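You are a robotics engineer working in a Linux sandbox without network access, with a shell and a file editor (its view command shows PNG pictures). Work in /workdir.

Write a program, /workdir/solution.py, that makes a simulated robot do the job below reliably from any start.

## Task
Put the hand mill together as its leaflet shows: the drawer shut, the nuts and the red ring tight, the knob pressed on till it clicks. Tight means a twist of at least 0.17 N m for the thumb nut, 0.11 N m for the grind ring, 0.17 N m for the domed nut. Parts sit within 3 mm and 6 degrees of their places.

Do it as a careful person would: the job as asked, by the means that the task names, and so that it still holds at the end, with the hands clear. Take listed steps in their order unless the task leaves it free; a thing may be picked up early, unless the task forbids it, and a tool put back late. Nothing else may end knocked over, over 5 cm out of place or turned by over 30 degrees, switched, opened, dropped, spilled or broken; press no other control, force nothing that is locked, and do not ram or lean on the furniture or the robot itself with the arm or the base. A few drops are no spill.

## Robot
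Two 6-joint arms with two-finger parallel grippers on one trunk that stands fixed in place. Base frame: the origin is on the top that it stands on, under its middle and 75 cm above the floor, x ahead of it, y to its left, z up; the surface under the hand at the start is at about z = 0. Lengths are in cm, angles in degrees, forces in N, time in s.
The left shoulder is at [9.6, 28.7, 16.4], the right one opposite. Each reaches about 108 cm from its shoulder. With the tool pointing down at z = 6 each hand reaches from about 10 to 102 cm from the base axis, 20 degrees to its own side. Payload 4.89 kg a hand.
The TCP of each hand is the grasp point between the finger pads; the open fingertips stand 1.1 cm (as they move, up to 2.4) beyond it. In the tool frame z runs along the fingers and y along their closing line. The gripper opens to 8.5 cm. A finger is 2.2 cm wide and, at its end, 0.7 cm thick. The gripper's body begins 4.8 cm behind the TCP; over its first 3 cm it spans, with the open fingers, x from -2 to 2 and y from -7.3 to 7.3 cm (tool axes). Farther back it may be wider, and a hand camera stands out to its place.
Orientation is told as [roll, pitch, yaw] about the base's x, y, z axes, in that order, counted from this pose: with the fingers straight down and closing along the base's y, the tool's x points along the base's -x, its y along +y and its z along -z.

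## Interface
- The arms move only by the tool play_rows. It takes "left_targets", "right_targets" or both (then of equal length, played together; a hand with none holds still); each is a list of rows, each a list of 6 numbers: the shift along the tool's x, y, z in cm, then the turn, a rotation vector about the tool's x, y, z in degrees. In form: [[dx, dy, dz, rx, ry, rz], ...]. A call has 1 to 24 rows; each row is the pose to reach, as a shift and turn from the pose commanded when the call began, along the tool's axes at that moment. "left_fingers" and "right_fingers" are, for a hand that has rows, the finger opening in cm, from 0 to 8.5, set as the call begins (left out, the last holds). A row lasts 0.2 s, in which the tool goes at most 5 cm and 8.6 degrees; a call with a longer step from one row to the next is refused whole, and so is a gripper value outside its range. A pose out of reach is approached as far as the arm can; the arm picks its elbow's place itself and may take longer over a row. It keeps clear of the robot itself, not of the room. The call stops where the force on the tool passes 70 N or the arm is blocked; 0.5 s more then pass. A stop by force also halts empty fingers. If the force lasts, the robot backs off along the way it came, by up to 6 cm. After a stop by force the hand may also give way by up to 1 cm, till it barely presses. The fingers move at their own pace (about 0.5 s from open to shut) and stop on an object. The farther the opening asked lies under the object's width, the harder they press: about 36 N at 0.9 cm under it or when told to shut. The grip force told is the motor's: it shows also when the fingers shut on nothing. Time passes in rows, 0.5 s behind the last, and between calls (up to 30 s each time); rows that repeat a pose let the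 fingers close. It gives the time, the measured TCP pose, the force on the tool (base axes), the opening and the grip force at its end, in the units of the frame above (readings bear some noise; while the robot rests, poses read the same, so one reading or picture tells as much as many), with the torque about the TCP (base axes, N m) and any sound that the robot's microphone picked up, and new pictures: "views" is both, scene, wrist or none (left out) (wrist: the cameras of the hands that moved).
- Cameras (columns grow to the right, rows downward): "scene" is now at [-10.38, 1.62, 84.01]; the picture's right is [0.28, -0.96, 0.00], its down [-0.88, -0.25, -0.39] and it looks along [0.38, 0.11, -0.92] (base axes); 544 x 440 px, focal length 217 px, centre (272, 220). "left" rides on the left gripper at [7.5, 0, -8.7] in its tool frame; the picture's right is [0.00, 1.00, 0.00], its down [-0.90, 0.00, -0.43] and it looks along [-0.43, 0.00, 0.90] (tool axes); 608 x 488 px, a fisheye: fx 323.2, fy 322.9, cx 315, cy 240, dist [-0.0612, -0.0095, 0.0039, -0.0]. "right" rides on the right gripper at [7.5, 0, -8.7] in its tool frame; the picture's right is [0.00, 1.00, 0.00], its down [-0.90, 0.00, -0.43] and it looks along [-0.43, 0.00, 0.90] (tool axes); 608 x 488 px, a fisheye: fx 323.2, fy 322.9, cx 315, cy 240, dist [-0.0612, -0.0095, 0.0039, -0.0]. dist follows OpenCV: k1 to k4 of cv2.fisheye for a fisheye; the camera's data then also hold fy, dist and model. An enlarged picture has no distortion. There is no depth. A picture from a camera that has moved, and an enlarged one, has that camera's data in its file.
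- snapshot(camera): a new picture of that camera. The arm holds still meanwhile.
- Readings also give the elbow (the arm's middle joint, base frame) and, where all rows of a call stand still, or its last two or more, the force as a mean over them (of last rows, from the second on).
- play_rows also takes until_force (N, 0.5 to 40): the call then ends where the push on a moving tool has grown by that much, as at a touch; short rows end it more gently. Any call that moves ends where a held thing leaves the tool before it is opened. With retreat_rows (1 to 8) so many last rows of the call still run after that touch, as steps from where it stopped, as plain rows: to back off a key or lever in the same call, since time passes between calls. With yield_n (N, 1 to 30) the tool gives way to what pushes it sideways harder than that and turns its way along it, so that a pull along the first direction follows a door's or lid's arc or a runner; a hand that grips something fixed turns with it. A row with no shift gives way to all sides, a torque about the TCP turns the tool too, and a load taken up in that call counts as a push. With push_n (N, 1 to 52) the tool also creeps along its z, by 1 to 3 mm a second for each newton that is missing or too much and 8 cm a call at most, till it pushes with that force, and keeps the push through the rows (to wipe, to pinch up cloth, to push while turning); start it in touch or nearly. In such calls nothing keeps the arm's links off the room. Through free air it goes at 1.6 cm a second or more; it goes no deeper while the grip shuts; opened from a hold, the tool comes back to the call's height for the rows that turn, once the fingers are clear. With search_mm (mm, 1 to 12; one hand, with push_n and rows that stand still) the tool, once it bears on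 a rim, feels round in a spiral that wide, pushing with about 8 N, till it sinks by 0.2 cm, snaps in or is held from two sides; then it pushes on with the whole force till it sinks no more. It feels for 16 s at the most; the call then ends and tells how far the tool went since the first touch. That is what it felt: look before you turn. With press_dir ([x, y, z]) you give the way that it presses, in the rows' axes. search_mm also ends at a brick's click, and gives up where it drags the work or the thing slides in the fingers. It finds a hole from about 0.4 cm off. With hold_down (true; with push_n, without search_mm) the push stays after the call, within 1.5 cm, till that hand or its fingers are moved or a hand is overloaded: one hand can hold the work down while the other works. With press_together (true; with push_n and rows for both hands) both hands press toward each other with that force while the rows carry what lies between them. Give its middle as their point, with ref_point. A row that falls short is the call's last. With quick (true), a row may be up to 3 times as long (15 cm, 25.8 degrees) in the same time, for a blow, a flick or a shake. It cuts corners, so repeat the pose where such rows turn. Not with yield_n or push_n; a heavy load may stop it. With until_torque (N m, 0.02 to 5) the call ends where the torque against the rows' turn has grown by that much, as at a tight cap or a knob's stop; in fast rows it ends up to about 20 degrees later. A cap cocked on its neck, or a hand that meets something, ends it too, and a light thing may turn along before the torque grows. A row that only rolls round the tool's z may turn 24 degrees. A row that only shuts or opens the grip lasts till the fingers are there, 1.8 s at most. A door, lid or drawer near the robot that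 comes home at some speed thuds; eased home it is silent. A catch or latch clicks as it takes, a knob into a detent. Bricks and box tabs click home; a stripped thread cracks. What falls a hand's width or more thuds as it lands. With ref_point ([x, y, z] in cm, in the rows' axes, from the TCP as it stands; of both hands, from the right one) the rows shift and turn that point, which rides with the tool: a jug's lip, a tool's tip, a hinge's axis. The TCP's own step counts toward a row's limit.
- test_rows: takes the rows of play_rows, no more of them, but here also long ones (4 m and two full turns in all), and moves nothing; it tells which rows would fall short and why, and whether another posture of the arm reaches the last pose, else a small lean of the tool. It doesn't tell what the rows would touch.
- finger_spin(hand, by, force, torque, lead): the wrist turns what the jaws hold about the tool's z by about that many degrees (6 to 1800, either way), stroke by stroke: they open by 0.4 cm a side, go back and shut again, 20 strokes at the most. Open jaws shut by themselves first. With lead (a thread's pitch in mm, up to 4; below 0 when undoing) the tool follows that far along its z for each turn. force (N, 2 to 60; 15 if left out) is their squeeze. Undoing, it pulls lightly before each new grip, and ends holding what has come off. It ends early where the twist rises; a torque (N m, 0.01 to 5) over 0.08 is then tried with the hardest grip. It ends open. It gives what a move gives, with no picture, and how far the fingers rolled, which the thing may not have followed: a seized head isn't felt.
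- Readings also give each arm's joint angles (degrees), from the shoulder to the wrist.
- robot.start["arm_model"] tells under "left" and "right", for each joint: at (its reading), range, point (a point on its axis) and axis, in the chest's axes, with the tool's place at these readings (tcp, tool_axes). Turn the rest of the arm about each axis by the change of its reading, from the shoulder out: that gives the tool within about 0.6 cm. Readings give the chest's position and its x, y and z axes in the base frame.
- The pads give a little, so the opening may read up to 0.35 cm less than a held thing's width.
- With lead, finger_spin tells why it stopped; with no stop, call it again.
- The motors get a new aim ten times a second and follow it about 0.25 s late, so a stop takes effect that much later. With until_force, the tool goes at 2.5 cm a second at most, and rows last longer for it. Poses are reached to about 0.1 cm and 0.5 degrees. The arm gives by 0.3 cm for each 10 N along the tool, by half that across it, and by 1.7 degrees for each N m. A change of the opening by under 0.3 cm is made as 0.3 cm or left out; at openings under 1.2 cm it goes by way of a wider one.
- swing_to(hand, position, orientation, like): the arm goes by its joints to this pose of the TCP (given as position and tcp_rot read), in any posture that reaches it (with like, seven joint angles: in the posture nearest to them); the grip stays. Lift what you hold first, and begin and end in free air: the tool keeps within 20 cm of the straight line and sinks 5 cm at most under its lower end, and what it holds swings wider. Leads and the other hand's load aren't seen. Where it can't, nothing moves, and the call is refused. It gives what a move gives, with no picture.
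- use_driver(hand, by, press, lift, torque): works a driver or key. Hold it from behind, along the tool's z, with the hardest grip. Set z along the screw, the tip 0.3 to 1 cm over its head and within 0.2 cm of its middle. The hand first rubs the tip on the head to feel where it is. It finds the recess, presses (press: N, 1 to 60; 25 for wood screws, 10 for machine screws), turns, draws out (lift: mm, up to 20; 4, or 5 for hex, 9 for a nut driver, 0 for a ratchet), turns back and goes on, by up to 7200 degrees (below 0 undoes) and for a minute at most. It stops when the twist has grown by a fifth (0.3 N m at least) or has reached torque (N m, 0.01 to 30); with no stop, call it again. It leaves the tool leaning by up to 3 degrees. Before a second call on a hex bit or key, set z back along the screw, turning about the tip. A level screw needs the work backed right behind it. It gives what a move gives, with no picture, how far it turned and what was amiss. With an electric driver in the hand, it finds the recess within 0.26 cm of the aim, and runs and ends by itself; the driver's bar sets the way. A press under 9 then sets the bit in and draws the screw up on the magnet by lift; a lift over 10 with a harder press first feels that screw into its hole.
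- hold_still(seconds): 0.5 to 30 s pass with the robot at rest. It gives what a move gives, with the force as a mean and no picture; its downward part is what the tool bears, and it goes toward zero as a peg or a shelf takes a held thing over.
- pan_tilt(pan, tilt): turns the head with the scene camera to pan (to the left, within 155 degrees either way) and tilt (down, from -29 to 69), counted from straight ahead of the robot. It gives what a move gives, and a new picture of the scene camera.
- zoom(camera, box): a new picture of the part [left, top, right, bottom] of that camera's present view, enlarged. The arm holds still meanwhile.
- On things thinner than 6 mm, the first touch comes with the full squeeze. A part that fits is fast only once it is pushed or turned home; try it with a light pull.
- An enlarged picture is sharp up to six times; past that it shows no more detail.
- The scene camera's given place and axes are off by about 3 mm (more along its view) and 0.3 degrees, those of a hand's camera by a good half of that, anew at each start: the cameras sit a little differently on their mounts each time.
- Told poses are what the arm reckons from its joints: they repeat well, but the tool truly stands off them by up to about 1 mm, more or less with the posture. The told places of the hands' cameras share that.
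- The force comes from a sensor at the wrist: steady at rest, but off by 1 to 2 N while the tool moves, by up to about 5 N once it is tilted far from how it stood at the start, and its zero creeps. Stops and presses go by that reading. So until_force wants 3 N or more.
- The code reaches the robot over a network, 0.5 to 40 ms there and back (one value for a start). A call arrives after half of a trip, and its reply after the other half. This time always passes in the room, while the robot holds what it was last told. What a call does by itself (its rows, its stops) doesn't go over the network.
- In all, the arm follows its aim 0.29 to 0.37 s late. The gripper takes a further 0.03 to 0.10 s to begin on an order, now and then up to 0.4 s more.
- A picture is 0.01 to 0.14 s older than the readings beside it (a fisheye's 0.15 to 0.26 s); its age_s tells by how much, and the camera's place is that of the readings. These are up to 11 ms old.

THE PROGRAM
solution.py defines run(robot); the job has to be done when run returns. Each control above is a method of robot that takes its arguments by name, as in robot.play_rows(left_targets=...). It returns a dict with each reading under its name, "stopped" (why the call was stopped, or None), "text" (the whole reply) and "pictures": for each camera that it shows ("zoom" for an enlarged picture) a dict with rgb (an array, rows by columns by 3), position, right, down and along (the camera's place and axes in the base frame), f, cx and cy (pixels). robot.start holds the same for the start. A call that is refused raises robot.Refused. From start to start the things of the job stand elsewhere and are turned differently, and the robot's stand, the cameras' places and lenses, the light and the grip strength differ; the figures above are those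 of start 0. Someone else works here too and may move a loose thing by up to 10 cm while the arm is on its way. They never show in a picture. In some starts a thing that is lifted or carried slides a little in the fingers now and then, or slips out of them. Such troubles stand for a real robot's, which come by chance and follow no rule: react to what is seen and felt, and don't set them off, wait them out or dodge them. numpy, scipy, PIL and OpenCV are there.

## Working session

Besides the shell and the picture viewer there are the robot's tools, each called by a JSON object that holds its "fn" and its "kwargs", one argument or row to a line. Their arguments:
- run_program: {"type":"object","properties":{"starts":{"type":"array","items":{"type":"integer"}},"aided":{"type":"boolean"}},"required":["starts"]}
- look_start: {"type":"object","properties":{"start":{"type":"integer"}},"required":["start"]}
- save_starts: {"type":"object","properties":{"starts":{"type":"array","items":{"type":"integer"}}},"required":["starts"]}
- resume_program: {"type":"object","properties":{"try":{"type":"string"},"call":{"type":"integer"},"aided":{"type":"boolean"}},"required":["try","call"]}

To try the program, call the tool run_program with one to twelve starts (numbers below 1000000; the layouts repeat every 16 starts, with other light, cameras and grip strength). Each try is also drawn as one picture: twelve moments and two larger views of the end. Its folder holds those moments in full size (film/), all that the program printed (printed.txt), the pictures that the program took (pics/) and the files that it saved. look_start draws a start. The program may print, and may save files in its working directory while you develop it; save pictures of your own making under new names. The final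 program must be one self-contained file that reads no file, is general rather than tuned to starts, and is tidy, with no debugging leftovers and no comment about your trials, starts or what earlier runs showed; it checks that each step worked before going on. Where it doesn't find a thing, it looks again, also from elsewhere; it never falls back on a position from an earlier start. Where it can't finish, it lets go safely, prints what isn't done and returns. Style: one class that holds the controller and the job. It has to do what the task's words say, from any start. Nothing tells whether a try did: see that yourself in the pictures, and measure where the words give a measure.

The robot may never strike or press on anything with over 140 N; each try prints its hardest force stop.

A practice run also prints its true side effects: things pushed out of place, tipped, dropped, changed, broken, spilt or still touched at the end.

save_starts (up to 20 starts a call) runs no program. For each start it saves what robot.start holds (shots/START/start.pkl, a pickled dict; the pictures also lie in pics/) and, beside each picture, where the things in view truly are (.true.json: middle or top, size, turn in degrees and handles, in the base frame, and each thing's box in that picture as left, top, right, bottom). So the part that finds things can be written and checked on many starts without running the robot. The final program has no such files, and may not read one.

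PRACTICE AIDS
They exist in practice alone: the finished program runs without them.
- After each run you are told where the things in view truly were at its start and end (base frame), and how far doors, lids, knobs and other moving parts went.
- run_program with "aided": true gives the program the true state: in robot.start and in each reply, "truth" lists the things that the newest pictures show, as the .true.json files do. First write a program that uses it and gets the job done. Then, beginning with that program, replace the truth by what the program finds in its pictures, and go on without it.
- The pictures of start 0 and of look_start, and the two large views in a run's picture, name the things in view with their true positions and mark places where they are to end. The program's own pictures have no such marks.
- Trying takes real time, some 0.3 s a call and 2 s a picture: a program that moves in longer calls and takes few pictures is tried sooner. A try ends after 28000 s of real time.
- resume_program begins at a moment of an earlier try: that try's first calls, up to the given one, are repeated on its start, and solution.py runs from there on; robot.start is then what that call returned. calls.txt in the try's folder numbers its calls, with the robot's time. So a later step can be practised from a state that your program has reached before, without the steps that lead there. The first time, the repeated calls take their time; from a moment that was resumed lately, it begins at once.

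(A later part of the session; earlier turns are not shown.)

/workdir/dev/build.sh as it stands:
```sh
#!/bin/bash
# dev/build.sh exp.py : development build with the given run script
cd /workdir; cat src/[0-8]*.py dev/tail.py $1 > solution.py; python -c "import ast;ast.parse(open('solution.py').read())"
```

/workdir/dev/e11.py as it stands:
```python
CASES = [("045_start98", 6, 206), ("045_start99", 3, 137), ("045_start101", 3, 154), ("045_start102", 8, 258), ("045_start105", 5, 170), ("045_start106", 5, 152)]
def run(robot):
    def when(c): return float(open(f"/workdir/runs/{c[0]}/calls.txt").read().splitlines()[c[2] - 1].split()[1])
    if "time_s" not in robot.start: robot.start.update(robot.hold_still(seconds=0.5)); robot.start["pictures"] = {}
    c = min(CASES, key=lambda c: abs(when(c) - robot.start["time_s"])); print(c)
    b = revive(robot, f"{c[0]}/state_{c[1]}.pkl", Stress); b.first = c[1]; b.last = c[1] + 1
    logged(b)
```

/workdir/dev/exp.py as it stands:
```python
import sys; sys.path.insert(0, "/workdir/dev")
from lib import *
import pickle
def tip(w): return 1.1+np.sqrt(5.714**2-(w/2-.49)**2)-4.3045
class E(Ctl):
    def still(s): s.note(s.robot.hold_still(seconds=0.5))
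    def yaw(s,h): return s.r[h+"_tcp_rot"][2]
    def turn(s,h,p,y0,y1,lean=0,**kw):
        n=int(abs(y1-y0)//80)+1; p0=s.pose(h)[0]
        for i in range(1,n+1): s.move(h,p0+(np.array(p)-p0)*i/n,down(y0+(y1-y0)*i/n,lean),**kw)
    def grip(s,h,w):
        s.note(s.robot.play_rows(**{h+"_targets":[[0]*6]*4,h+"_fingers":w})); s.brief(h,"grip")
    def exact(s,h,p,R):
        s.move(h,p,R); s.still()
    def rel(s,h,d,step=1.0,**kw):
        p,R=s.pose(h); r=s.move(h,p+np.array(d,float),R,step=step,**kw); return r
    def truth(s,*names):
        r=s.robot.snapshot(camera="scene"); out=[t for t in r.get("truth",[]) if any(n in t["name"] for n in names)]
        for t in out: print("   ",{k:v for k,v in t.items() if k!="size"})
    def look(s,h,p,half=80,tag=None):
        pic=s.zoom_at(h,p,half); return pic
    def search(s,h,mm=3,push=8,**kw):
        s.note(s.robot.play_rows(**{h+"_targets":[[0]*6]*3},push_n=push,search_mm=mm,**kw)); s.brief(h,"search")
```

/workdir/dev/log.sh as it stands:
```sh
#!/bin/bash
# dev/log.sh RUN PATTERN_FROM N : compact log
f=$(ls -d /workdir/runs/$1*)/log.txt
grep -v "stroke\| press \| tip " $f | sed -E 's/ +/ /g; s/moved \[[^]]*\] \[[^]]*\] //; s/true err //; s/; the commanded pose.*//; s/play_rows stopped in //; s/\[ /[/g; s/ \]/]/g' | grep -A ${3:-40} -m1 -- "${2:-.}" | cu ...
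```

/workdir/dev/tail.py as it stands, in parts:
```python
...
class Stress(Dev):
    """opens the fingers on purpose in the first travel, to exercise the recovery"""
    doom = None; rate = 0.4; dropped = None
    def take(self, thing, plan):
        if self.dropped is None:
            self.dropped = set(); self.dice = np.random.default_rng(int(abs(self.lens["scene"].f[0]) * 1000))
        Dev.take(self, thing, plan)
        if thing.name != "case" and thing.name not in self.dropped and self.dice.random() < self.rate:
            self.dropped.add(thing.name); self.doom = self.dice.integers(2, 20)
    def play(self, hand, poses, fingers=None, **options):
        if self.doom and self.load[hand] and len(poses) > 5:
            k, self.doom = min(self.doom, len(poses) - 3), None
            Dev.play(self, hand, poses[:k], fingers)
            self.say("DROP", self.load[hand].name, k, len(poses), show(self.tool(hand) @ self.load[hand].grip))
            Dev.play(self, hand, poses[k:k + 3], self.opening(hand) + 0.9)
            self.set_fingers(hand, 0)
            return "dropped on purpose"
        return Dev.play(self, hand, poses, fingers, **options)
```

{"fn": "resume_program", "kwargs": {
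  "try": "045_start99",
  "call": 137,
  "aided": true
}}

```text
start 99: the program crashed; ended at 419 s after 0 calls; force stops 0; side effects: none; picture: runs/046_start99/film.png
truly, at the start (base frame, cm): mill case middle [39.4, 17.4, 6.9], turned 149.0 degrees; grounds drawer middle [18.6, 25.0, 1.9], turned 123.0 degrees; mill spindle middle [37.3, -23.8, 6.8], turned -92.0 degrees; cone burr middle [20.7, 7.8, 0.9], turned 108.0 degrees; ring burr middle [36.9, 42.8, 0.9], turned -115.0 degrees; bean hopper middle [27.6, 43.2, 2.1], turned -159.0 degrees; bearing bridge middle [49.2, 40.4, 0.9], turned 93.0 degrees; mill spring middle [21.5, 15.3, 0.6], turned 159.0 degrees; spring collar middle [21.4, -11.4, 0.4], turned 167.0 degrees; mill crank middle [48.8, -4.8, 1.1], turned 48.0 degrees; thumb nut middle [25.8, -27.6, 0.7], turned -168.0 degrees; thumb nut middle [22.8, -0.9, 0.7], turned 7.0 degrees; grind ring middle [32.2, -10.4, 2.1], turned -176.0 degrees; domed nut middle [39.8, -18.6, 2.3], turned -167.0 degrees; crank knob middle [30.1, 4.6, 1.5], turned -160.0 degrees; pizza box lid flap middle [38.5, 58.5, 0.2], turned to 0.0 degrees (shut 90.0, open 0.0)
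truly, at the end (base frame, cm): mill case middle [39.4, 17.4, 6.9], turned 149.0 degrees; grounds drawer middle [18.6, 25.0, 1.9], turned 123.0 degrees; mill spindle middle [37.3, -23.8, 6.8], turned -92.0 degrees; cone burr middle [20.7, 7.8, 0.9], turned 108.0 degrees; ring burr middle [36.9, 42.8, 0.9], turned -115.0 degrees; bean hopper middle [27.6, 43.2, 2.1], turned -159.0 degrees; bearing bridge middle [43.2, 43.1, 0.9], turned 99.0 degrees; mill spring middle [21.5, 15.3, 0.6], turned 159.0 degrees; spring collar middle [21.4, -11.4, 0.4], turned 167.0 degrees; mill crank middle [48.8, -4.8, 1.1], turned 48.0 degrees; thumb nut middle [25.8, -27.6, 0.7], turned -168.0 degrees; thumb nut middle [22.8, -0.9, 0.7], turned 7.0 degrees; grind ring middle [32.2, -10.4, 2.1], turned -176.0 degrees; domed nut middle [39.8, -18.6, 2.3], turned -167.0 degrees; crank knob middle [30.1, 4.6, 1.5], turned -160.0 degrees; pizza box lid flap middle [38.5, 58.5, 0.2], turned to 0.0 degrees (shut 90.0, open 0.0)
truly, parts that move: pizza box lid flap turns from 90 (shut) to 0 (open) degrees: 0 at the start, 0 to 0 on the way, 0 at the end
('045_start99', 3, 137)
Traceback (most recent call last):
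  File "solution.py", line 2263, in run
    logged(b)
    ^^^^^^
NameError: name 'logged' is not defined
```

```bash
cd /workdir && head -6 dev/e8.py >> dev/tail.py && echo 'def run(robot): logged(Dev(robot))' > dev/e8.py && echo 'def run(robot): logged(Stress(robot))' > dev/e9.py && tail -8 dev/tail.py | cut -c1-100 && dev/build.sh dev/e11.py
```

```text
            return "dropped on purpose"
        return Dev.play(self, hand, poses, fingers, **options)
def logged(b):
    out, sys.stdout = sys.stdout, open("log.txt", "w")
    try: b.build()
    except Exception: traceback.print_exc(file=sys.stdout)
    b.say("END"); sys.stdout.close(); sys.stdout = out
    print("".join(l[:110].rstrip() + "\n" for l in open("log.txt") if l.startswith(("trying", "Stopp
```

{"fn": "resume_program", "kwargs": {
  "try": "045_start99",
  "call": 137,
  "aided": true
}}

```text
start 99: the program ran to its end; ended at 661 s after 76 calls; force stops 0; side effects: none; picture: runs/047_start99/film.png
truly, at the start (base frame, cm): mill case middle [39.4, 17.4, 6.9], turned 149.0 degrees; grounds drawer middle [18.6, 25.0, 1.9], turned 123.0 degrees; mill spindle middle [37.3, -23.8, 6.8], turned -92.0 degrees; cone burr middle [20.7, 7.8, 0.9], turned 108.0 degrees; ring burr middle [36.9, 42.8, 0.9], turned -115.0 degrees; bean hopper middle [27.6, 43.2, 2.1], turned -159.0 degrees; bearing bridge middle [49.2, 40.4, 0.9], turned 93.0 degrees; mill spring middle [21.5, 15.3, 0.6], turned 159.0 degrees; spring collar middle [21.4, -11.4, 0.4], turned 167.0 degrees; mill crank middle [48.8, -4.8, 1.1], turned 48.0 degrees; thumb nut middle [25.8, -27.6, 0.7], turned -168.0 degrees; thumb nut middle [22.8, -0.9, 0.7], turned 7.0 degrees; grind ring middle [32.2, -10.4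, 2.1], turned -176.0 degrees; domed nut middle [39.8, -18.6, 2.3], turned -167.0 degrees; crank knob middle [30.1, 4.6, 1.5], turned -160.0 degrees; pizza box lid flap middle [38.5, 58.5, 0.2], turned to 0.0 degrees (shut 90.0, open 0.0)
truly, at the end (base frame, cm): mill case middle [39.3, 17.3, 6.9], turned 149.0 degrees; grounds drawer middle [40.0, 18.3, 2.9], turned 149.0 degrees; mill spindle middle [37.3, -23.8, 6.8], turned -92.0 degrees; cone burr middle [20.7, 7.8, 0.9], turned 108.0 degrees; ring burr middle [36.9, 42.8, 0.9], turned -115.0 degrees; bean hopper middle [27.6, 43.2, 2.1], turned -159.0 degrees; bearing bridge middle [43.2, 43.1, 0.9], turned 99.0 degrees; mill spring middle [21.5, 15.3, 0.6], turned 159.0 degrees; spring collar middle [21.4, -11.4, 0.4], turned 167.0 degrees; mill crank middle [48.8, -4.8, 1.1], turned 48.0 degrees; thumb nut middle [25.8, -27.6, 0.7], turned -168.0 degrees; thumb nut middle [22.8, -0.9, 0.7], turned 7.0 degrees; grind ring middle [32.2, -10.4, 2.1], turned -176.0 degrees; domed nut middle [39.8, -18.6, 2.3], turned -167.0 degrees; crank knob middle [30.1, 4.6, 1.5], turned -160.0 degrees
truly, parts that move: pizza box lid flap turns from 90 (shut) to 0 (open) degrees: 0 at the start, 0 to 0 on the way, 0 at the end
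('045_start99', 3, 137)
trying again: the left hand did not arrive: dropped on purpose
The hand mill is put together.
```

```bash
cd /workdir && dev/log.sh 047 "STEP 3" 45 200
```

```text
#137 419s/0 STEP 3 put the drawer in
#137 419s/3 plan drawer left lean 0 [22.46 22.46 4.84 y33.0 t180.0] [47.19 21.91 6.06 y58.6 t179.9]
#140 428s/6 last look drawer [17.78 24.61 -0.04 y122.8 t0.0] share 0.73 | [0.06 -0.09 0.05] yaw 123 tilt 0
#145 436s/10 in hand drawer [17.69 24.62 6.51 y122.8 t0.2] share 0.71 | [0.04 -0.01 -0.] yaw 123 tilt 0
#146 439s/12 DROP drawer 8 11 [38.93 19.71 18.27 y146.7 t0.4]
trying again: the left hand did not arrive: dropped on purpose
#164 481s/30 candidates drawer [38.20 11.21 -0.00 y-31.7 t0.0] 0.09 [27.24 18.49 0.00 y-57.2 t0.0] 0.03 [35.76 28.92 -0.00 y68.6 t0.0] 0.02 [28.83 26.76 0.00 y-173.7 t0.0] 0.01
#164 481s/52 tumbled drawer [37.64 17.50 9.89 y145.9 t37.0] 0.6793774661067833 | [0.12 0.01 -0.] yaw 146 tilt 37
#169 516s/80 judge drawer 2 l [37.70 17.55 9.93 y146.1 t36.8] score 0.76 lead 0.68 colour 0.18 | [0.07 -0.05 -0.05] yaw 146 tilt 37
#174 543s/99 judge drawer 2 l [41.19 16.16 8.99 y-122.7 t147.7] score 0.09 lead 0.00 colour 0.00 | [-1.61 1.73 4.45] yaw 146 tilt 37
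#179 564s/116 judge drawer 2 l [36.65 20.35 5.48 y-65.7 t99.5] score 0.29 lead 0.37 colour 0.00 | [3.66 -4.47 6.33] yaw 146 tilt 37
#184 585s/133 judge drawer 2 l [36.27 19.29 7.45 y-121.6 t96.9] score 0.21 lead 0.09 colour -0.00 | [4.45 -2.6 5.07] yaw 146 tilt 37
#184 585s/136 plan drawer right lean 0 [38.98 20.00 16.75 y-124.2 t143.2] [39.82 26.41 6.46 y-121.4 t179.9]
#187 608s/142 last look drawer [37.61 17.37 9.87 y145.8 t36.8] share 0.67 | [0.15 0.13 0.01] yaw 146 tilt 37
#192 616s/146 in hand drawer [37.63 17.31 16.43 y145.7 t36.5] share 0.69 | [0.12 0.16 0.06] yaw 146 tilt 36
#194 619s/149 mill case [39.25 17.32 -0.00 y148.6 t0.0] share 0.82 | [0.15 0.08 0.04] yaw 149 tilt 0
#196 621s/151 in hand drawer [45.47 27.52 1.16 y148.6 t0.2] share 0.68 | [0.06 0.12 0.05] yaw 149 tilt 0
#198 627s/154 drawer in [39.66, 26.29, 6.56] [0.3, -0.7, 58.9] F [0.2, 0.0, -1.2] T [0.07, 0.07, -0.02] o 0.39 26.6
#199 627s/154 mill case [39.27 17.27 0.01 y148.8 t0.0] share 0.68 | [0.13 0.13 0.03] yaw 149 tilt 0
#201 631s/155 STEP 4 shut the drawer
#204 642s/158 mill case [39.43 17.40 0.01 y149.3 t0.0] share 0.72 | [-0.03 -0. 0.03] yaw 149 tilt 0
#205 642s/159 drawer gap drawer [42.07 21.86 0.99 y149.3 t0.0] share 0.71 | [-0.03 -0.03 0.02] yaw 149 tilt 0
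#208 651s/162 pushed [43.83, 24.86, 4.59] [-0.1, -19.7, -120.3] F [1.3, 4.0, 0.0] T [0.04, -0.02, 0.06] o 0.0 20.3
#211 656s/164 mill case [39.29 17.33 0.04 y149.2 t0.0] share 0.59 | [0.01 -0.03 -0.] yaw 149 tilt 0
#212 656s/164 drawer gap drawer [39.43 17.57 1.02 y149.2 t0.0] share 0.29 | [0.11 -0.04 -0.01] yaw 149 tilt 0
The hand mill is put together.
#213 661s/166 END
```

{"fn": "resume_program", "kwargs": {
  "try": "045_start101",
  "call": 154,
  "aided": true
}}

```text
start 101: the program ran to its end; ended at 705 s after 78 calls; force stops 0; side effects: none; picture: runs/048_start101/film.png
truly, at the start (base frame, cm): mill case middle [35.2, 12.7, 6.9], turned 23.0 degrees; grounds drawer middle [6.9, 21.2, 1.9], turned -166.0 degrees; mill spindle middle [40.3, -19.5, 6.8], turned -90.0 degrees; cone burr middle [32.1, 28.5, 0.9], turned -162.0 degrees; ring burr middle [48.8, 17.1, 0.9], turned 29.0 degrees; bean hopper middle [42.6, 43.1, 2.1], turned 85.0 degrees; bearing bridge middle [41.7, 32.0, 0.9], turned 162.0 degrees; mill spring middle [14.6, 6.5, 0.6], turned -156.0 degrees; spring collar middle [46.7, -2.8, 0.4], turned -52.0 degrees; mill crank middle [36.5, -29.3, 1.1], turned 175.0 degrees; thumb nut middle [21.3, 11.4, 0.7], turned 6.0 degrees; thumb nut middle [37.3, -9.1, 2.1], turned -175.0 degrees; grind ring middle [48.5, 2.5, 0.7], turned 177.0 degrees; domed nut middle [33.4, -24.6, 0.9], turned -23.0 degrees; crank knob middle [47.9, -10.3, 1.5], turned 123.0 degrees; hand mill leaflet middle [64.2, 13.0, 13.3], turned -90.0 degrees
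truly, at the end (base frame, cm): mill case middle [37.5, 9.0, 6.9], turned 171.0 degrees; grounds drawer middle [37.7, 10.2, 2.9], turned 171.0 degrees; mill spindle middle [40.3, -19.5, 6.8], turned -90.0 degrees; cone burr middle [32.1, 28.5, 0.9], turned -162.0 degrees; ring burr middle [48.8, 17.1, 0.9], turned 29.0 degrees; bean hopper middle [42.6, 43.1, 2.1], turned 85.0 degrees; bearing bridge middle [41.7, 32.0, 0.9], turned 162.0 degrees; mill spring middle [14.6, 6.5, 0.6], turned -156.0 degrees; spring collar middle [46.7, -2.8, 0.4], turned -52.0 degrees; mill crank middle [36.5, -29.3, 1.1], turned 175.0 degrees; thumb nut middle [19.9, 11.6, 0.7], turned -16.0 degrees; thumb nut middle [37.3, -9.1, 2.1], turned -175.0 degrees; grind ring middle [48.5, 2.5, 0.7], turned 177.0 degrees; domed nut middle [33.4, -24.6, 0.9], turned -23.0 degrees; crank knob middle [47.9, -10.3, 1.5], turned 123.0 degrees
truly, parts that move: pizza box lid flap turns from 90 (shut) to 0 (open) degrees: 0 at the start, 0 to 0 on the way, 0 at the end
('045_start101', 3, 154)
trying again: the drawer is not where it was
trying again: the left hand did not arrive: dropped on purpose
The hand mill is put together.
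```

{"fn": "resume_program", "kwargs": {
  "try": "045_start102",
  "call": 258,
  "aided": true
}}

```text
start 102: the program ran to its end; ended at 961 s after 121 calls; force stops 0; side effects: none; picture: runs/049_start102/film.png
truly, at the start (base frame, cm): mill case middle [35.0, 10.2, 6.9], turned -78.0 degrees; grounds drawer middle [26.9, 25.4, 1.9], turned 101.0 degrees; mill spindle middle [41.7, -19.2, 6.8], turned -91.0 degrees; cone burr middle [18.9, -2.9, 0.9], turned 145.0 degrees; ring burr middle [38.9, 25.1, 0.9], turned 79.0 degrees; bean hopper middle [24.1, 40.3, 2.1], turned 92.0 degrees; bearing bridge middle [46.2, 39.7, 0.9], turned -178.0 degrees; mill spring middle [20.3, 14.7, 0.6], turned 95.0 degrees; spring collar middle [51.5, -25.7, 0.4], turned -162.0 degrees; mill crank middle [48.6, 4.0, 1.1], turned -100.0 degrees; thumb nut middle [28.4, -21.5, 2.1], turned 102.0 degrees; thumb nut middle [23.7, -4.2, 0.7], turned -27.0 degrees; grind ring middle [50.7, -6.6, 0.7], turned 57.0 degrees; domed nut middle [41.1, -11.5, 2.3], turned 58.0 degrees; crank knob middle [22.1, -12.2, 1.5], turned 101.0 degrees; hand mill leaflet middle [64.2, 13.0, 13.3], turned -90.0 degrees
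truly, at the end (base frame, cm): mill case middle [35.2, 10.3, 6.9], turned -78.0 degrees; grounds drawer middle [34.0, 10.0, 2.9], turned -78.0 degrees; mill spindle middle [35.2, 10.3, 11.8], turned -67.0 degrees; cone burr middle [35.2, 10.3, 7.5], turned -158.0 degrees; ring burr middle [35.2, 10.3, 7.5], turned 94.0 degrees; bean hopper middle [35.3, 10.3, 9.7], turned 66.0 degrees; bearing bridge middle [35.2, 10.3, 12.7], turned 102.0 degrees; mill spring middle [20.3, 14.7, 0.6], turned 95.0 degrees; spring collar middle [51.5, -25.7, 0.4], turned -162.0 degrees; mill crank middle [48.6, 4.0, 1.1], turned -100.0 degrees; thumb nut middle [28.4, -21.5, 2.1], turned 102.0 degrees; thumb nut middle [23.7, -4.2, 0.7], turned -27.0 degrees; grind ring middle [50.7, -6.6, 0.7], turned 57.0 degrees; domed nut middle [41.1, -11.5, 2.3], turned 58.0 degrees; crank knob middle [22.1, -12.2, 1.5], turned 101.0 degrees
truly, parts that move: pizza box lid flap turns from 90 (shut) to 0 (open) degrees: 0 at the start, 0 to 0 on the way, 0 at the end
('045_start102', 8, 258)
trying again: the left hand did not arrive: dropped on purpose
trying again: the left hand did not arrive: dropped on purpose
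The hand mill is put together.
```

{"fn": "resume_program", "kwargs": {
  "try": "045_start105",
  "call": 170,
  "aided": true
}}

```text
start 105: the program ran to its end; ended at 820 s after 117 calls; force stops 0; side effects: none; picture: runs/050_start105/film.png
truly, at the start (base frame, cm): mill case middle [31.6, 11.0, 6.9], turned -93.0 degrees; grounds drawer middle [26.6, 26.5, 1.9], turned -76.0 degrees; mill spindle middle [29.9, -19.9, 6.8], turned -78.0 degrees; cone burr middle [25.0, -5.8, 2.3], turned 72.0 degrees; ring burr middle [43.0, 16.1, 0.9], turned 87.0 degrees; bean hopper middle [46.2, 30.5, 2.1], turned -116.0 degrees; bearing bridge middle [24.4, 40.5, 0.9], turned -104.0 degrees; mill spring middle [39.4, -3.7, 0.6], turned 166.0 degrees; spring collar middle [45.2, 5.2, 0.4], turned 154.0 degrees; mill crank middle [20.8, 14.3, 1.1], turned -88.0 degrees; thumb nut middle [42.9, -24.9, 0.7], turned 103.0 degrees; thumb nut middle [17.8, -26.5, 0.7], turned 94.0 degrees; grind ring middle [50.2, 20.3, 0.7], turned -16.0 degrees; domed nut middle [45.3, -19.6, 0.9], turned -55.0 degrees; crank knob middle [15.4, -16.6, 2.9], turned -34.0 degrees; hand mill leaflet middle [65.1, 11.6, 13.3], turned -89.0 degrees
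truly, at the end (base frame, cm): mill case middle [31.7, 11.0, 6.9], turned -93.0 degrees; grounds drawer middle [30.5, 11.1, 2.9], turned -93.0 degrees; mill spindle middle [31.8, 11.0, 11.8], turned 147.0 degrees; cone burr middle [31.8, 11.0, 7.5], turned 13.0 degrees; ring burr middle [43.0, 16.1, 0.9], turned 87.0 degrees; bean hopper middle [46.2, 30.5, 2.1], turned -116.0 degrees; bearing bridge middle [24.4, 40.5, 0.9], turned -104.0 degrees; mill spring middle [39.4, -3.7, 0.6], turned 166.0 degrees; spring collar middle [45.2, 5.2, 0.4], turned 154.0 degrees; mill crank middle [48.8, -3.2, 1.1], turned -140.0 degrees; thumb nut middle [42.9, -24.9, 0.7], turned 103.0 degrees; thumb nut middle [17.8, -26.5, 0.7], turned 94.0 degrees; grind ring middle [50.2, 20.3, 0.7], turned -16.0 degrees; domed nut middle [45.3, -19.6, 0.9], turned -55.0 degrees; crank knob middle [15.4, -16.6, 2.9], turned -34.0 degrees
truly, parts that move: pizza box lid flap turns from 90 (shut) to 0 (open) degrees: 0 at the start, 0 to 0 on the way, 0 at the end
('045_start105', 5, 170)
trying again: the left hand did not arrive: dropped on purpose
The hand mill is put together.
```

{"fn": "resume_program", "kwargs": {
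  "try": "045_start106",
  "call": 152,
  "aided": true
}}

```text
start 106: the program ran to its end; ended at 2457 s after 563 calls; force stops 0; side effects: none; picture: runs/051_start106/film.png
truly, at the start (base frame, cm): mill case middle [37.8, 11.3, 6.9], turned -168.0 degrees; grounds drawer middle [20.0, 23.9, 1.9], turned -77.0 degrees; mill spindle middle [38.7, -21.9, 6.8], turned -95.0 degrees; cone burr middle [44.1, -9.4, 1.6], turned -146.0 degrees; ring burr middle [31.2, 46.1, 0.9], turned 126.0 degrees; bean hopper middle [21.5, 38.8, 2.1], turned 74.0 degrees; bearing bridge middle [40.4, 33.2, 0.9], turned -22.0 degrees; mill spring middle [39.3, -3.8, 2.0], turned -108.0 degrees; spring collar middle [15.0, -5.9, 0.4], turned -108.0 degrees; mill crank middle [19.8, 4.8, 1.1], turned -4.0 degrees; thumb nut middle [19.2, 9.9, 0.7], turned 176.0 degrees; thumb nut middle [46.1, -15.2, 0.7], turned -151.0 degrees; grind ring middle [50.9, 21.9, 0.7], turned -157.0 degrees; domed nut middle [51.0, -3.3, 0.9], turned 124.0 degrees; crank knob middle [21.7, -21.3, 1.3], turned -148.0 degrees; hand mill leaflet middle [64.2, 13.0, 13.3], turned -90.0 degrees
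truly, at the end (base frame, cm): mill case middle [37.9, 11.1, 6.9], turned -168.0 degrees; grounds drawer middle [37.7, 12.3, 2.9], turned -168.0 degrees; mill spindle middle [37.9, 11.1, 11.8], turned -24.0 degrees; cone burr middle [37.9, 11.0, 7.5], turned 38.0 degrees; ring burr middle [31.2, 46.1, 0.9], turned 126.0 degrees; bean hopper middle [21.5, 38.8, 2.1], turned 74.0 degrees; bearing bridge middle [40.4, 33.2, 0.9], turned -22.0 degrees; mill spring middle [39.3, -3.8, 2.0], turned -108.0 degrees; spring collar middle [15.0, -5.9, 0.4], turned -108.0 degrees; mill crank middle [19.8, 4.8, 1.1], turned -4.0 degrees; thumb nut middle [19.0, 9.9, 0.7], turned 179.0 degrees; thumb nut middle [46.1, -15.2, 0.7], turned -151.0 degrees; grind ring middle [50.9, 21.9, 0.7], turned -157.0 degrees; domed nut middle [51.0, -3.3, 0.9], turned 124.0 degrees; crank knob middle [21.7, -21.3, 1.3], turned -148.0 degrees
truly, parts that move: pizza box lid flap turns from 90 (shut) to 0 (open) degrees: 0 at the start, 0 to 0 on the way, 0 at the end; pizza box right lid wing turns from 90 (shut) to 0 (open) degrees: 0 at the start, 0 to 0 on the way, 0 at the end
('045_start106', 5, 152)
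trying again: the right hand did not arrive: dropped on purpose
trying again: the spindle is nowhere to be seen
trying again: the left hand has no clear way
trying again: the right hand did not arrive: dropped on purpose
The hand mill is put together.
```

```bash
cd /workdir; for r in 049 050 051; do echo == $r; grep " sits " runs/${r}_*/log.txt | sed -E 's/ +/ /g; s/moved \[[^]]*\] \[[^]]*\] //' | cut -c1-150; done; dev/log.sh 051 "STEP 5" 70 170
```

```text
== 049
#326 844s/291 sits hopper [35.33 10.32 7.49 y-77.9 t0.2] share 0.77 | true err [-0.03 -0.03 0.11] yaw 66 tilt 0
#378 957s/364 sits bridge [35.22 10.28 11.77 y-77.9 t0.3] share 0.72 | true err [-0.01 0.02 0.03] yaw 102 tilt 0
== 050
#258 747s/361 sits spindle [31.83 11.01 5.36 y-93.3 t0.1] share 0.62 | true err [-0.13 -0. 0.04] yaw 147 tilt 0
#280 799s/394 sits cone [32.04 10.96 6.55 y-93.4 t0.2] share 0.38 | true err [-0.23 0.04 0.05] yaw 13 tilt 0
#285 812s/399 sits cone [31.65 10.89 6.57 y-93.4 t0.5] share 0.62 | true err [0.14 0.1 0.03] yaw 13 tilt 0
== 051
#171 463s/111 sits spindle [37.67 10.73 5.37 y-168.7 t0.1] share 0.17 | true err [ 3.42 -0.34 1.83] yaw -71 tilt 0
#177 479s/118 sits spindle [38.19 11.22 5.34 y-168.4 t0.0] share 0.06 | true err [ 2.92 -0.82 1.86] yaw -71 tilt 0
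#180 484s/122 sits spindle [38.15 11.27 5.52 y-168.4 t0.1] share 0.01 | true err [ 2.95 -0.87 1.68] yaw -71 tilt 0
#324 1084s/583 sits spindle [37.75 11.22 5.29 y-168.5 t0.1] share 0.13 | true err [ 3.34 -0.83 1.91] yaw -71 tilt 0
#328 1092s/588 sits spindle [37.81 10.85 5.36 y-168.4 t0.1] share 0.06 | true err [ 3.3 -0.45 1.84] yaw -71 tilt 0
#331 1097s/592 sits spindle [38.20 11.18 5.61 y-168.3 t0.2] share 0.24 | true err [ 2.88 -0.78 1.59] yaw -71 tilt 0
#431 1546s/964 sits spindle [38.08 11.22 5.32 y-168.3 t0.1] share 0.22 | true err [ 3.04 -0.82 1.88] yaw -71 tilt 0
#434 1551s/968 sits spindle [38.19 11.27 5.33 y-168.4 t0.2] share 0.07 | true err [ 2.92 -0.89 1.87] yaw -71 tilt 0
#439 1565s/974 sits spindle [38.16 10.73 5.39 y-168.6 t0.0] share 0.11 | true err [ 2.94 -0.34 1.81] yaw -71 tilt 0
#603 2194s/1463 sits spindle [37.84 11.06 5.52 y-168.3 t0.1] share 0.51 | true err [ 0.05 0.03 -0.12] yaw -24 tilt 0
#714 2452s/1599 sits cone [37.97 10.93 6.49 y-168.6 t0.3] share 0.58 | true err [-0.07 0.07 0.11] yaw 38 tilt 0
#152 432s/95 STEP 5 put the spindle in
#152 432s/96 plan spindle right lean 0 cost 0.0 [38.70 -22.05 10.89 y-162.9 t180.0] [37.94 11.02 15.98 y-138.4 t180.0]
#155 439s/99 last look spindle [38.70 -22.03 0.38 y-27.9 t0.1] share 0.59 | [0.01 0.12 0.02] yaw -95 tilt 0
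#160 446s/102 in hand spindle [38.67 -22.14 6.90 y17.1 t0.2] share 0.68 | [0.05 0.13 -0.] yaw -95 tilt 0
#161 450s/104 DROP spindle 14 17 [40.95 10.46 14.92 y39.9 t0.1]
trying again: the right hand did not arrive: dropped on purpose
#171 463s/111 mill case [37.90 10.92 -0.03 y-168.7 t0.0] share 0.68 | [-0. 0.18 0.07] yaw -168 tilt 0
#171 463s/111 sits spindle [37.67 10.73 5.37 y-168.7 t0.1] share 0.17 | [3.42 -0.34 1.83] yaw -71 tilt 0
#177 479s/118 mill case [37.94 10.98 0.04 y-168.4 t0.0] share 0.65 | [-0.04 0.12 0.] yaw -168 tilt 0
#177 479s/118 sits spindle [38.19 11.22 5.34 y-168.4 t0.0] share 0.06 | [2.92 -0.82 1.86] yaw -71 tilt 0
#180 484s/122 mill case [37.97 11.03 0.02 y-168.4 t0.0] share 0.59 | [-0.07 0.07 0.02] yaw -168 tilt 0
#180 484s/122 sits spindle [38.15 11.27 5.52 y-168.4 t0.1] share 0.01 | [2.95 -0.87 1.68] yaw -71 tilt 0
#188 505s/134 candidates spindle [55.40 30.32 0.84 y-4.1 t91.8] 0.26 [55.06 2.75 0.84 y-180.0 t91.8] 0.19 [55.60 11.50 0.84 y-167.8 t91.8] 0.16 [61.01 -2.86 0.84 y-90.1 t
#188 505s/155 tumbled spindle [55.18 34.02 0.58 y178.6 t89.3] 0.2005921366297307 | [-14.01 -17.22 12.94] yaw -71 tilt 0
#193 542s/177 judge spindle 2 l [55.12 27.11 0.64 y0.0 t89.8] score 0.31 lead 0.12 colour -0.04 | [-14.02 -10.31 12.94] yaw -71 tilt 0
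#198 565s/198 judge spindle 2 l [54.96 17.98 2.49 y0.6 t101.4] score 0.35 lead 0.44 colour -0.00 | [-13.93 -1.3 12.38] yaw -71 tilt 0
#202 586s/217 judge spindle 2 l [55.48 34.08 1.11 y-0.1 t89.6] score 0.40 lead 0.39 colour -0.05 | [-14.37 -17.28 12.45] yaw -71 tilt 0
#207 608s/234 judge spindle 2 l [55.12 7.80 0.54 y-179.9 t90.0] score 0.45 lead 1.03 colour -0.04 | [-14.01 -3.8 13.06] yaw -71 tilt 0
#215 636s/245 candidates spindle [46.31 14.28 8.04 y-73.8 t91.8] 0.13 [41.02 17.99 0.84 y-76.2 t91.8] 0.13 [44.60 11.69 8.04 y-10.9 t91.8] 0.12 [41.60 10.80 8.04 y-45.1 t
#219 645s/266 judge spindle 2 r [41.70 9.17 4.92 y-147.9 t24.4] score 0.13 lead 1.37 colour 0.19 | [0.8 -1.01 2.86] yaw -71 tilt 0
#224 675s/289 judge spindle 2 l [30.48 15.50 0.51 y101.7 t90.3] score 0.32 lead 0.50 colour -0.02 | [4.35 -6.4 13.12] yaw -71 tilt 0
#229 700s/308 judge spindle 2 l [41.80 10.72 5.49 y-65.0 t9.0] score 0.23 lead 1.27 colour 0.40 | [0.2 0.11 1.79] yaw -71 tilt 0
#234 722s/327 judge spindle 2 l [39.50 12.50 16.22 y35.6 t163.1] score 0.10 lead 1.43 colour 0.15 | [0.52 -0.59 3.51] yaw -71 tilt 0
#252 789s/351 stands [33.90 -13.57 -0.01 y-95.0 t0.0] [0.01 -0.02]
#257 803s/368 judge spindle 2 r [40.97 -26.15 0.40 y175.6 t85.0] score 0.36 lead 0.05 colour 0.01 | [-0.36 30.2 12.64] yaw -71 tilt 0
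#257 803s/370 candidates spindle [55.21 7.47 0.84 y-1.1 t91.8] 0.37 [54.96 -35.80 0.84 y0.3 t91.8] 0.31 [70.11 -26.77 0.84 y-80.2 t91.8] 0.30 [61.96 -28.15 0.84 y-78.1 t9
#262 829s/392 judge spindle 2 r [55.05 -9.29 0.50 y179.9 t90.0] score 0.50 lead 0.84 colour -0.02 | [-13.96 13.29 13.1] yaw -71 tilt 0
#267 852s/415 judge spindle 2 r [55.08 -44.57 0.54 y179.9 t90.1] score 0.18 lead 0.40 colour 0.32 | [-14. 48.57 13.08] yaw -71 tilt 0
#271 874s/435 judge spindle 2 r [53.48 -29.57 0.50 y89.8 t90.4] score 0.25 lead 1.02 colour 0.36 | [-18.78 39.99 13.14] yaw -71 tilt 0
#276 898s/456 judge spindle 2 r [55.06 -29.12 0.47 y-0.2 t89.7] score 0.29 lead 1.18 colour 0.41 | [-13.94 45.92 13.1] yaw -71 tilt 0
#291 944s/476 stands [33.96 -13.59 0.01 y-95.0 t0.0] [-0.04 -0.04]
#297 960s/492 judge spindle 2 r [40.82 -26.13 1.20 y175.0 t89.8] score 0.17 lead 0.01 colour -0.00 | [-0.28 30.15 12.38] yaw -71 tilt 0
#297 960s/494 candidates spindle [71.19 -29.82 0.84 y-91.4 t91.8] 0.29 [-7.35 -6.76 0.84 y107.4 t91.8] 0.26 [55.19 -34.40 0.84 y0.7 t91.8] 0.24 [56.28 8.69 0.84 y-6.5 t91
#301 981s/513 judge spindle 2 r [66.21 -27.09 4.13 y-77.7 t107.5] score 0.40 lead 0.97 colour 0.51 | [-19.15 38.79 11.4] yaw -71 tilt 0
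#312 1040s/556 judge spindle 2 r [55.07 -38.91 0.53 y-0.2 t89.8] score 0.21 lead 0.21 colour 0.38 | [-13.96 55.71 13.05] yaw -71 tilt 0
#317 1066s/576 judge spindle 2 r [55.04 -5.68 0.67 y179.9 t92.4] score 0.32 lead 0.10 colour -0.02 | [-13.96 9.69 13.2] yaw -71 tilt 0
trying again: the spindle is nowhere to be seen
#324 1084s/583 mill case [37.88 10.98 -0.01 y-168.5 t0.0] share 0.74 | [0.02 0.12 0.05] yaw -168 tilt 0
#324 1084s/583 sits spindle [37.75 11.22 5.29 y-168.5 t0.1] share 0.13 | [3.34 -0.83 1.91] yaw -71 tilt 0
#328 1092s/588 mill case [37.88 11.09 0.06 y-168.4 t0.0] share 0.67 | [0.02 0.01 -0.02] yaw -168 tilt 0
#328 1092s/588 sits spindle [37.81 10.85 5.36 y-168.4 t0.1] share 0.06 | [3.3 -0.45 1.84] yaw -71 tilt 0
#331 1097s/592 mill case [37.96 11.00 0.01 y-168.3 t0.0] share 0.65 | [-0.06 0.1 0.03] yaw -168 tilt 0
#331 1097s/592 sits spindle [38.20 11.18 5.61 y-168.3 t0.2] share 0.24 | [2.88 -0.78 1.59] yaw -71 tilt 0
#337 1111s/600 candidates spindle [60.95 21.66 0.84 y-85.0 t91.8] 0.16 [40.22 5.83 0.84 y-42.7 t91.8] 0.11 [33.82 -3.29 0.84 y-101.2 t91.8] 0.10 [60.71 -1.43 0.84 y-78.8 
#337 1111s/616 tumbled spindle [55.13 7.27 0.72 y-179.4 t90.4] 0.18436989578246551 | [-14.03 9.53 12.93] yaw -71 tilt 0
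#342 1142s/636 judge spindle 2 l [55.06 23.09 0.78 y-0.1 t89.6] score 0.30 lead 0.41 colour -0.02 | [-13.96 -6.29 12.77] yaw -71 tilt 0
#346 1160s/655 judge spindle 2 l [46.02 -4.35 1.48 y-95.9 t95.2] score 0.15 lead 1.49 colour 0.02 | [1.42 14.09 12.7] yaw -71 tilt 0
#350 1181s/676 judge spindle 2 l [55.06 -9.02 0.74 y179.9 t90.7] score 0.37 lead 0.45 colour -0.01 | [-13.97 13.02 12.94] yaw -71 tilt 0
#355 1206s/700 judge spindle 2 l [37.95 -3.43 0.75 y-95.0 t90.2] score 0.42 lead 0.15 colour -0.00 | [9.53 13.28 12.87] yaw -71 tilt 0
#362 1238s/714 candidates spindle [25.71 9.51 8.04 y96.1 t91.8] 0.19 [32.93 10.39 8.04 y89.1 t91.8] 0.17 [48.70 20.81 0.84 y-39.2 t91.8] 0.09 [37.34 9.52 8.04 y-169.6 t91
#367 1252s/734 judge spindle 2 l [33.10 3.10 4.78 y-168.5 t89.9] score 0.30 lead 0.38 colour 0.05 | [9.27 1.03 8.8] yaw -71 tilt 0
#372 1277s/759 judge spindle 2 l [41.11 10.35 6.37 y-145.5 t0.2] score 0.35 lead 1.01 colour 0.40 | [0. 0.03 0.83] yaw -71 tilt 0
#376 1301s/783 judge spindle 2 l [45.98 8.18 3.32 y-168.5 t90.3] score 0.25 lead 0.06 colour 0.01 | [-3.6 -4.05 10.31] yaw -71 tilt 0
#380 1325s/803 judge spindle 2 l [40.81 18.89 8.04 y-79.6 t91.8] score 0.16 lead 0.05 colour 0.02 | [6.58 -7.33 5.76] yaw -71 tilt 0
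#400 1395s/832 stands [33.96 -13.60 -0.01 y-95.0 t0.0] [-0.02 -0.04]
#405 1409s/845 judge spindle 2 r [45.75 -15.65 1.77 y-19.6 t23.6] score 0.07 lead 1.94 colour 0.00 | [-3.79 28.47 5.96] yaw -71 tilt 0
#405 1409s/848 candidates spindle [53.50 -29.74 0.84 y95.1 t91.8] 0.34 [19.85 66.57 0.84 y1.2 t91.8] 0.24 [54.05 30.18 0.84 y1.1 t91.8] 0.22 [4.27 3.35 0.84 y-102.5 t91.8
#409 1425s/870 judge spindle 2 r [55.57 -29.86 -0.13 y91.0 t29.6] score 0.33 lead 0.16 colour 0.23 | [-17.63 40.21 8.16] yaw -71 tilt 0
#414 1453s/893 judge spindle 2 l [21.82 57.02 2.31 y179.9 t90.0] score 0.10 lead 0.34 colour -0.07 | [19.27 -53.02 11.28] yaw -71 tilt 0
#420 1486s/912 judge spindle 2 l [55.11 13.34 0.54 y-179.9 t90.2] score 0.52 lead 0.65 colour -0.02 | [-14. -9.34 13.08] yaw -71 tilt 0
#424 1506s/931 judge spindle 2 l [-5.20 14.94 0.93 y-0.1 t89.8] score 0.21 lead 0.76 colour 0.15 | [46.31 1.86 12.65] yaw -71 tilt 0
trying again: the left hand has no clear way
#431 1546s/964 mill case [37.96 10.98 0.02 y-168.3 t0.0] share 0.66 | [-0.06 0.12 0.02] yaw -168 tilt 0
#431 1546s/964 sits spindle [38.08 11.22 5.32 y-168.3 t0.1] share 0.22 | [3.04 -0.82 1.88] yaw -71 tilt 0
#434 1551s/968 mill case [37.95 11.03 0.03 y-168.4 t0.0] share 0.61 | [-0.04 0.07 0.01] yaw -168 tilt 0
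#434 1551s/968 sits spindle [38.19 11.27 5.33 y-168.4 t0.2] share 0.07 | [2.92 -0.89 1.87] yaw -71 tilt 0
#439 1565s/974 mill case [37.92 10.97 -0.01 y-168.6 t0.0] share 0.78 | [-0.02 0.13 0.05] yaw -168 tilt 0
#439 1565s/974 sits spindle [38.16 10.73 5.39 y-168.6 t0.0] share 0.11 | [2.94 -0.34 1.81] yaw -71 tilt 0
#447 1582s/984 candidates spindle [53.66 20.01 0.84 y177.2 t91.8] 0.24 [55.56 12.14 0.84 y-171.5 t91.8] 0.18 [53.76 -8.09 0.84 y174.1 t91.8] 0.14 [42.88 8.46 0.84 y91.4 t
#447 1582s/998 tumbled spindle [54.86 13.02 1.18 y2.3 t92.0] 0.13117209940702768 | [-13.84 3.78 12.65] yaw -71 tilt 0
#452 1609s/1016 judge spindle 2 l [55.10 34.06 0.57 y0.1 t90.0] score 0.40 lead 0.91 colour -0.01 | [-14. -17.26 13.03] yaw -71 tilt 0
```

```bash
cd /workdir && sed -i 's/doom = None; rate = 0.4/doom = None; rate = 0.33/' dev/tail.py && dev/build.sh dev/e9.py && rm -rf /tmp/src_052 && cp -r src /tmp/src_052 && df -h . | tail -1 && du -sh runs
```

```text
/dev/vda        252G   24G   59G  29% /
22G	runs
```

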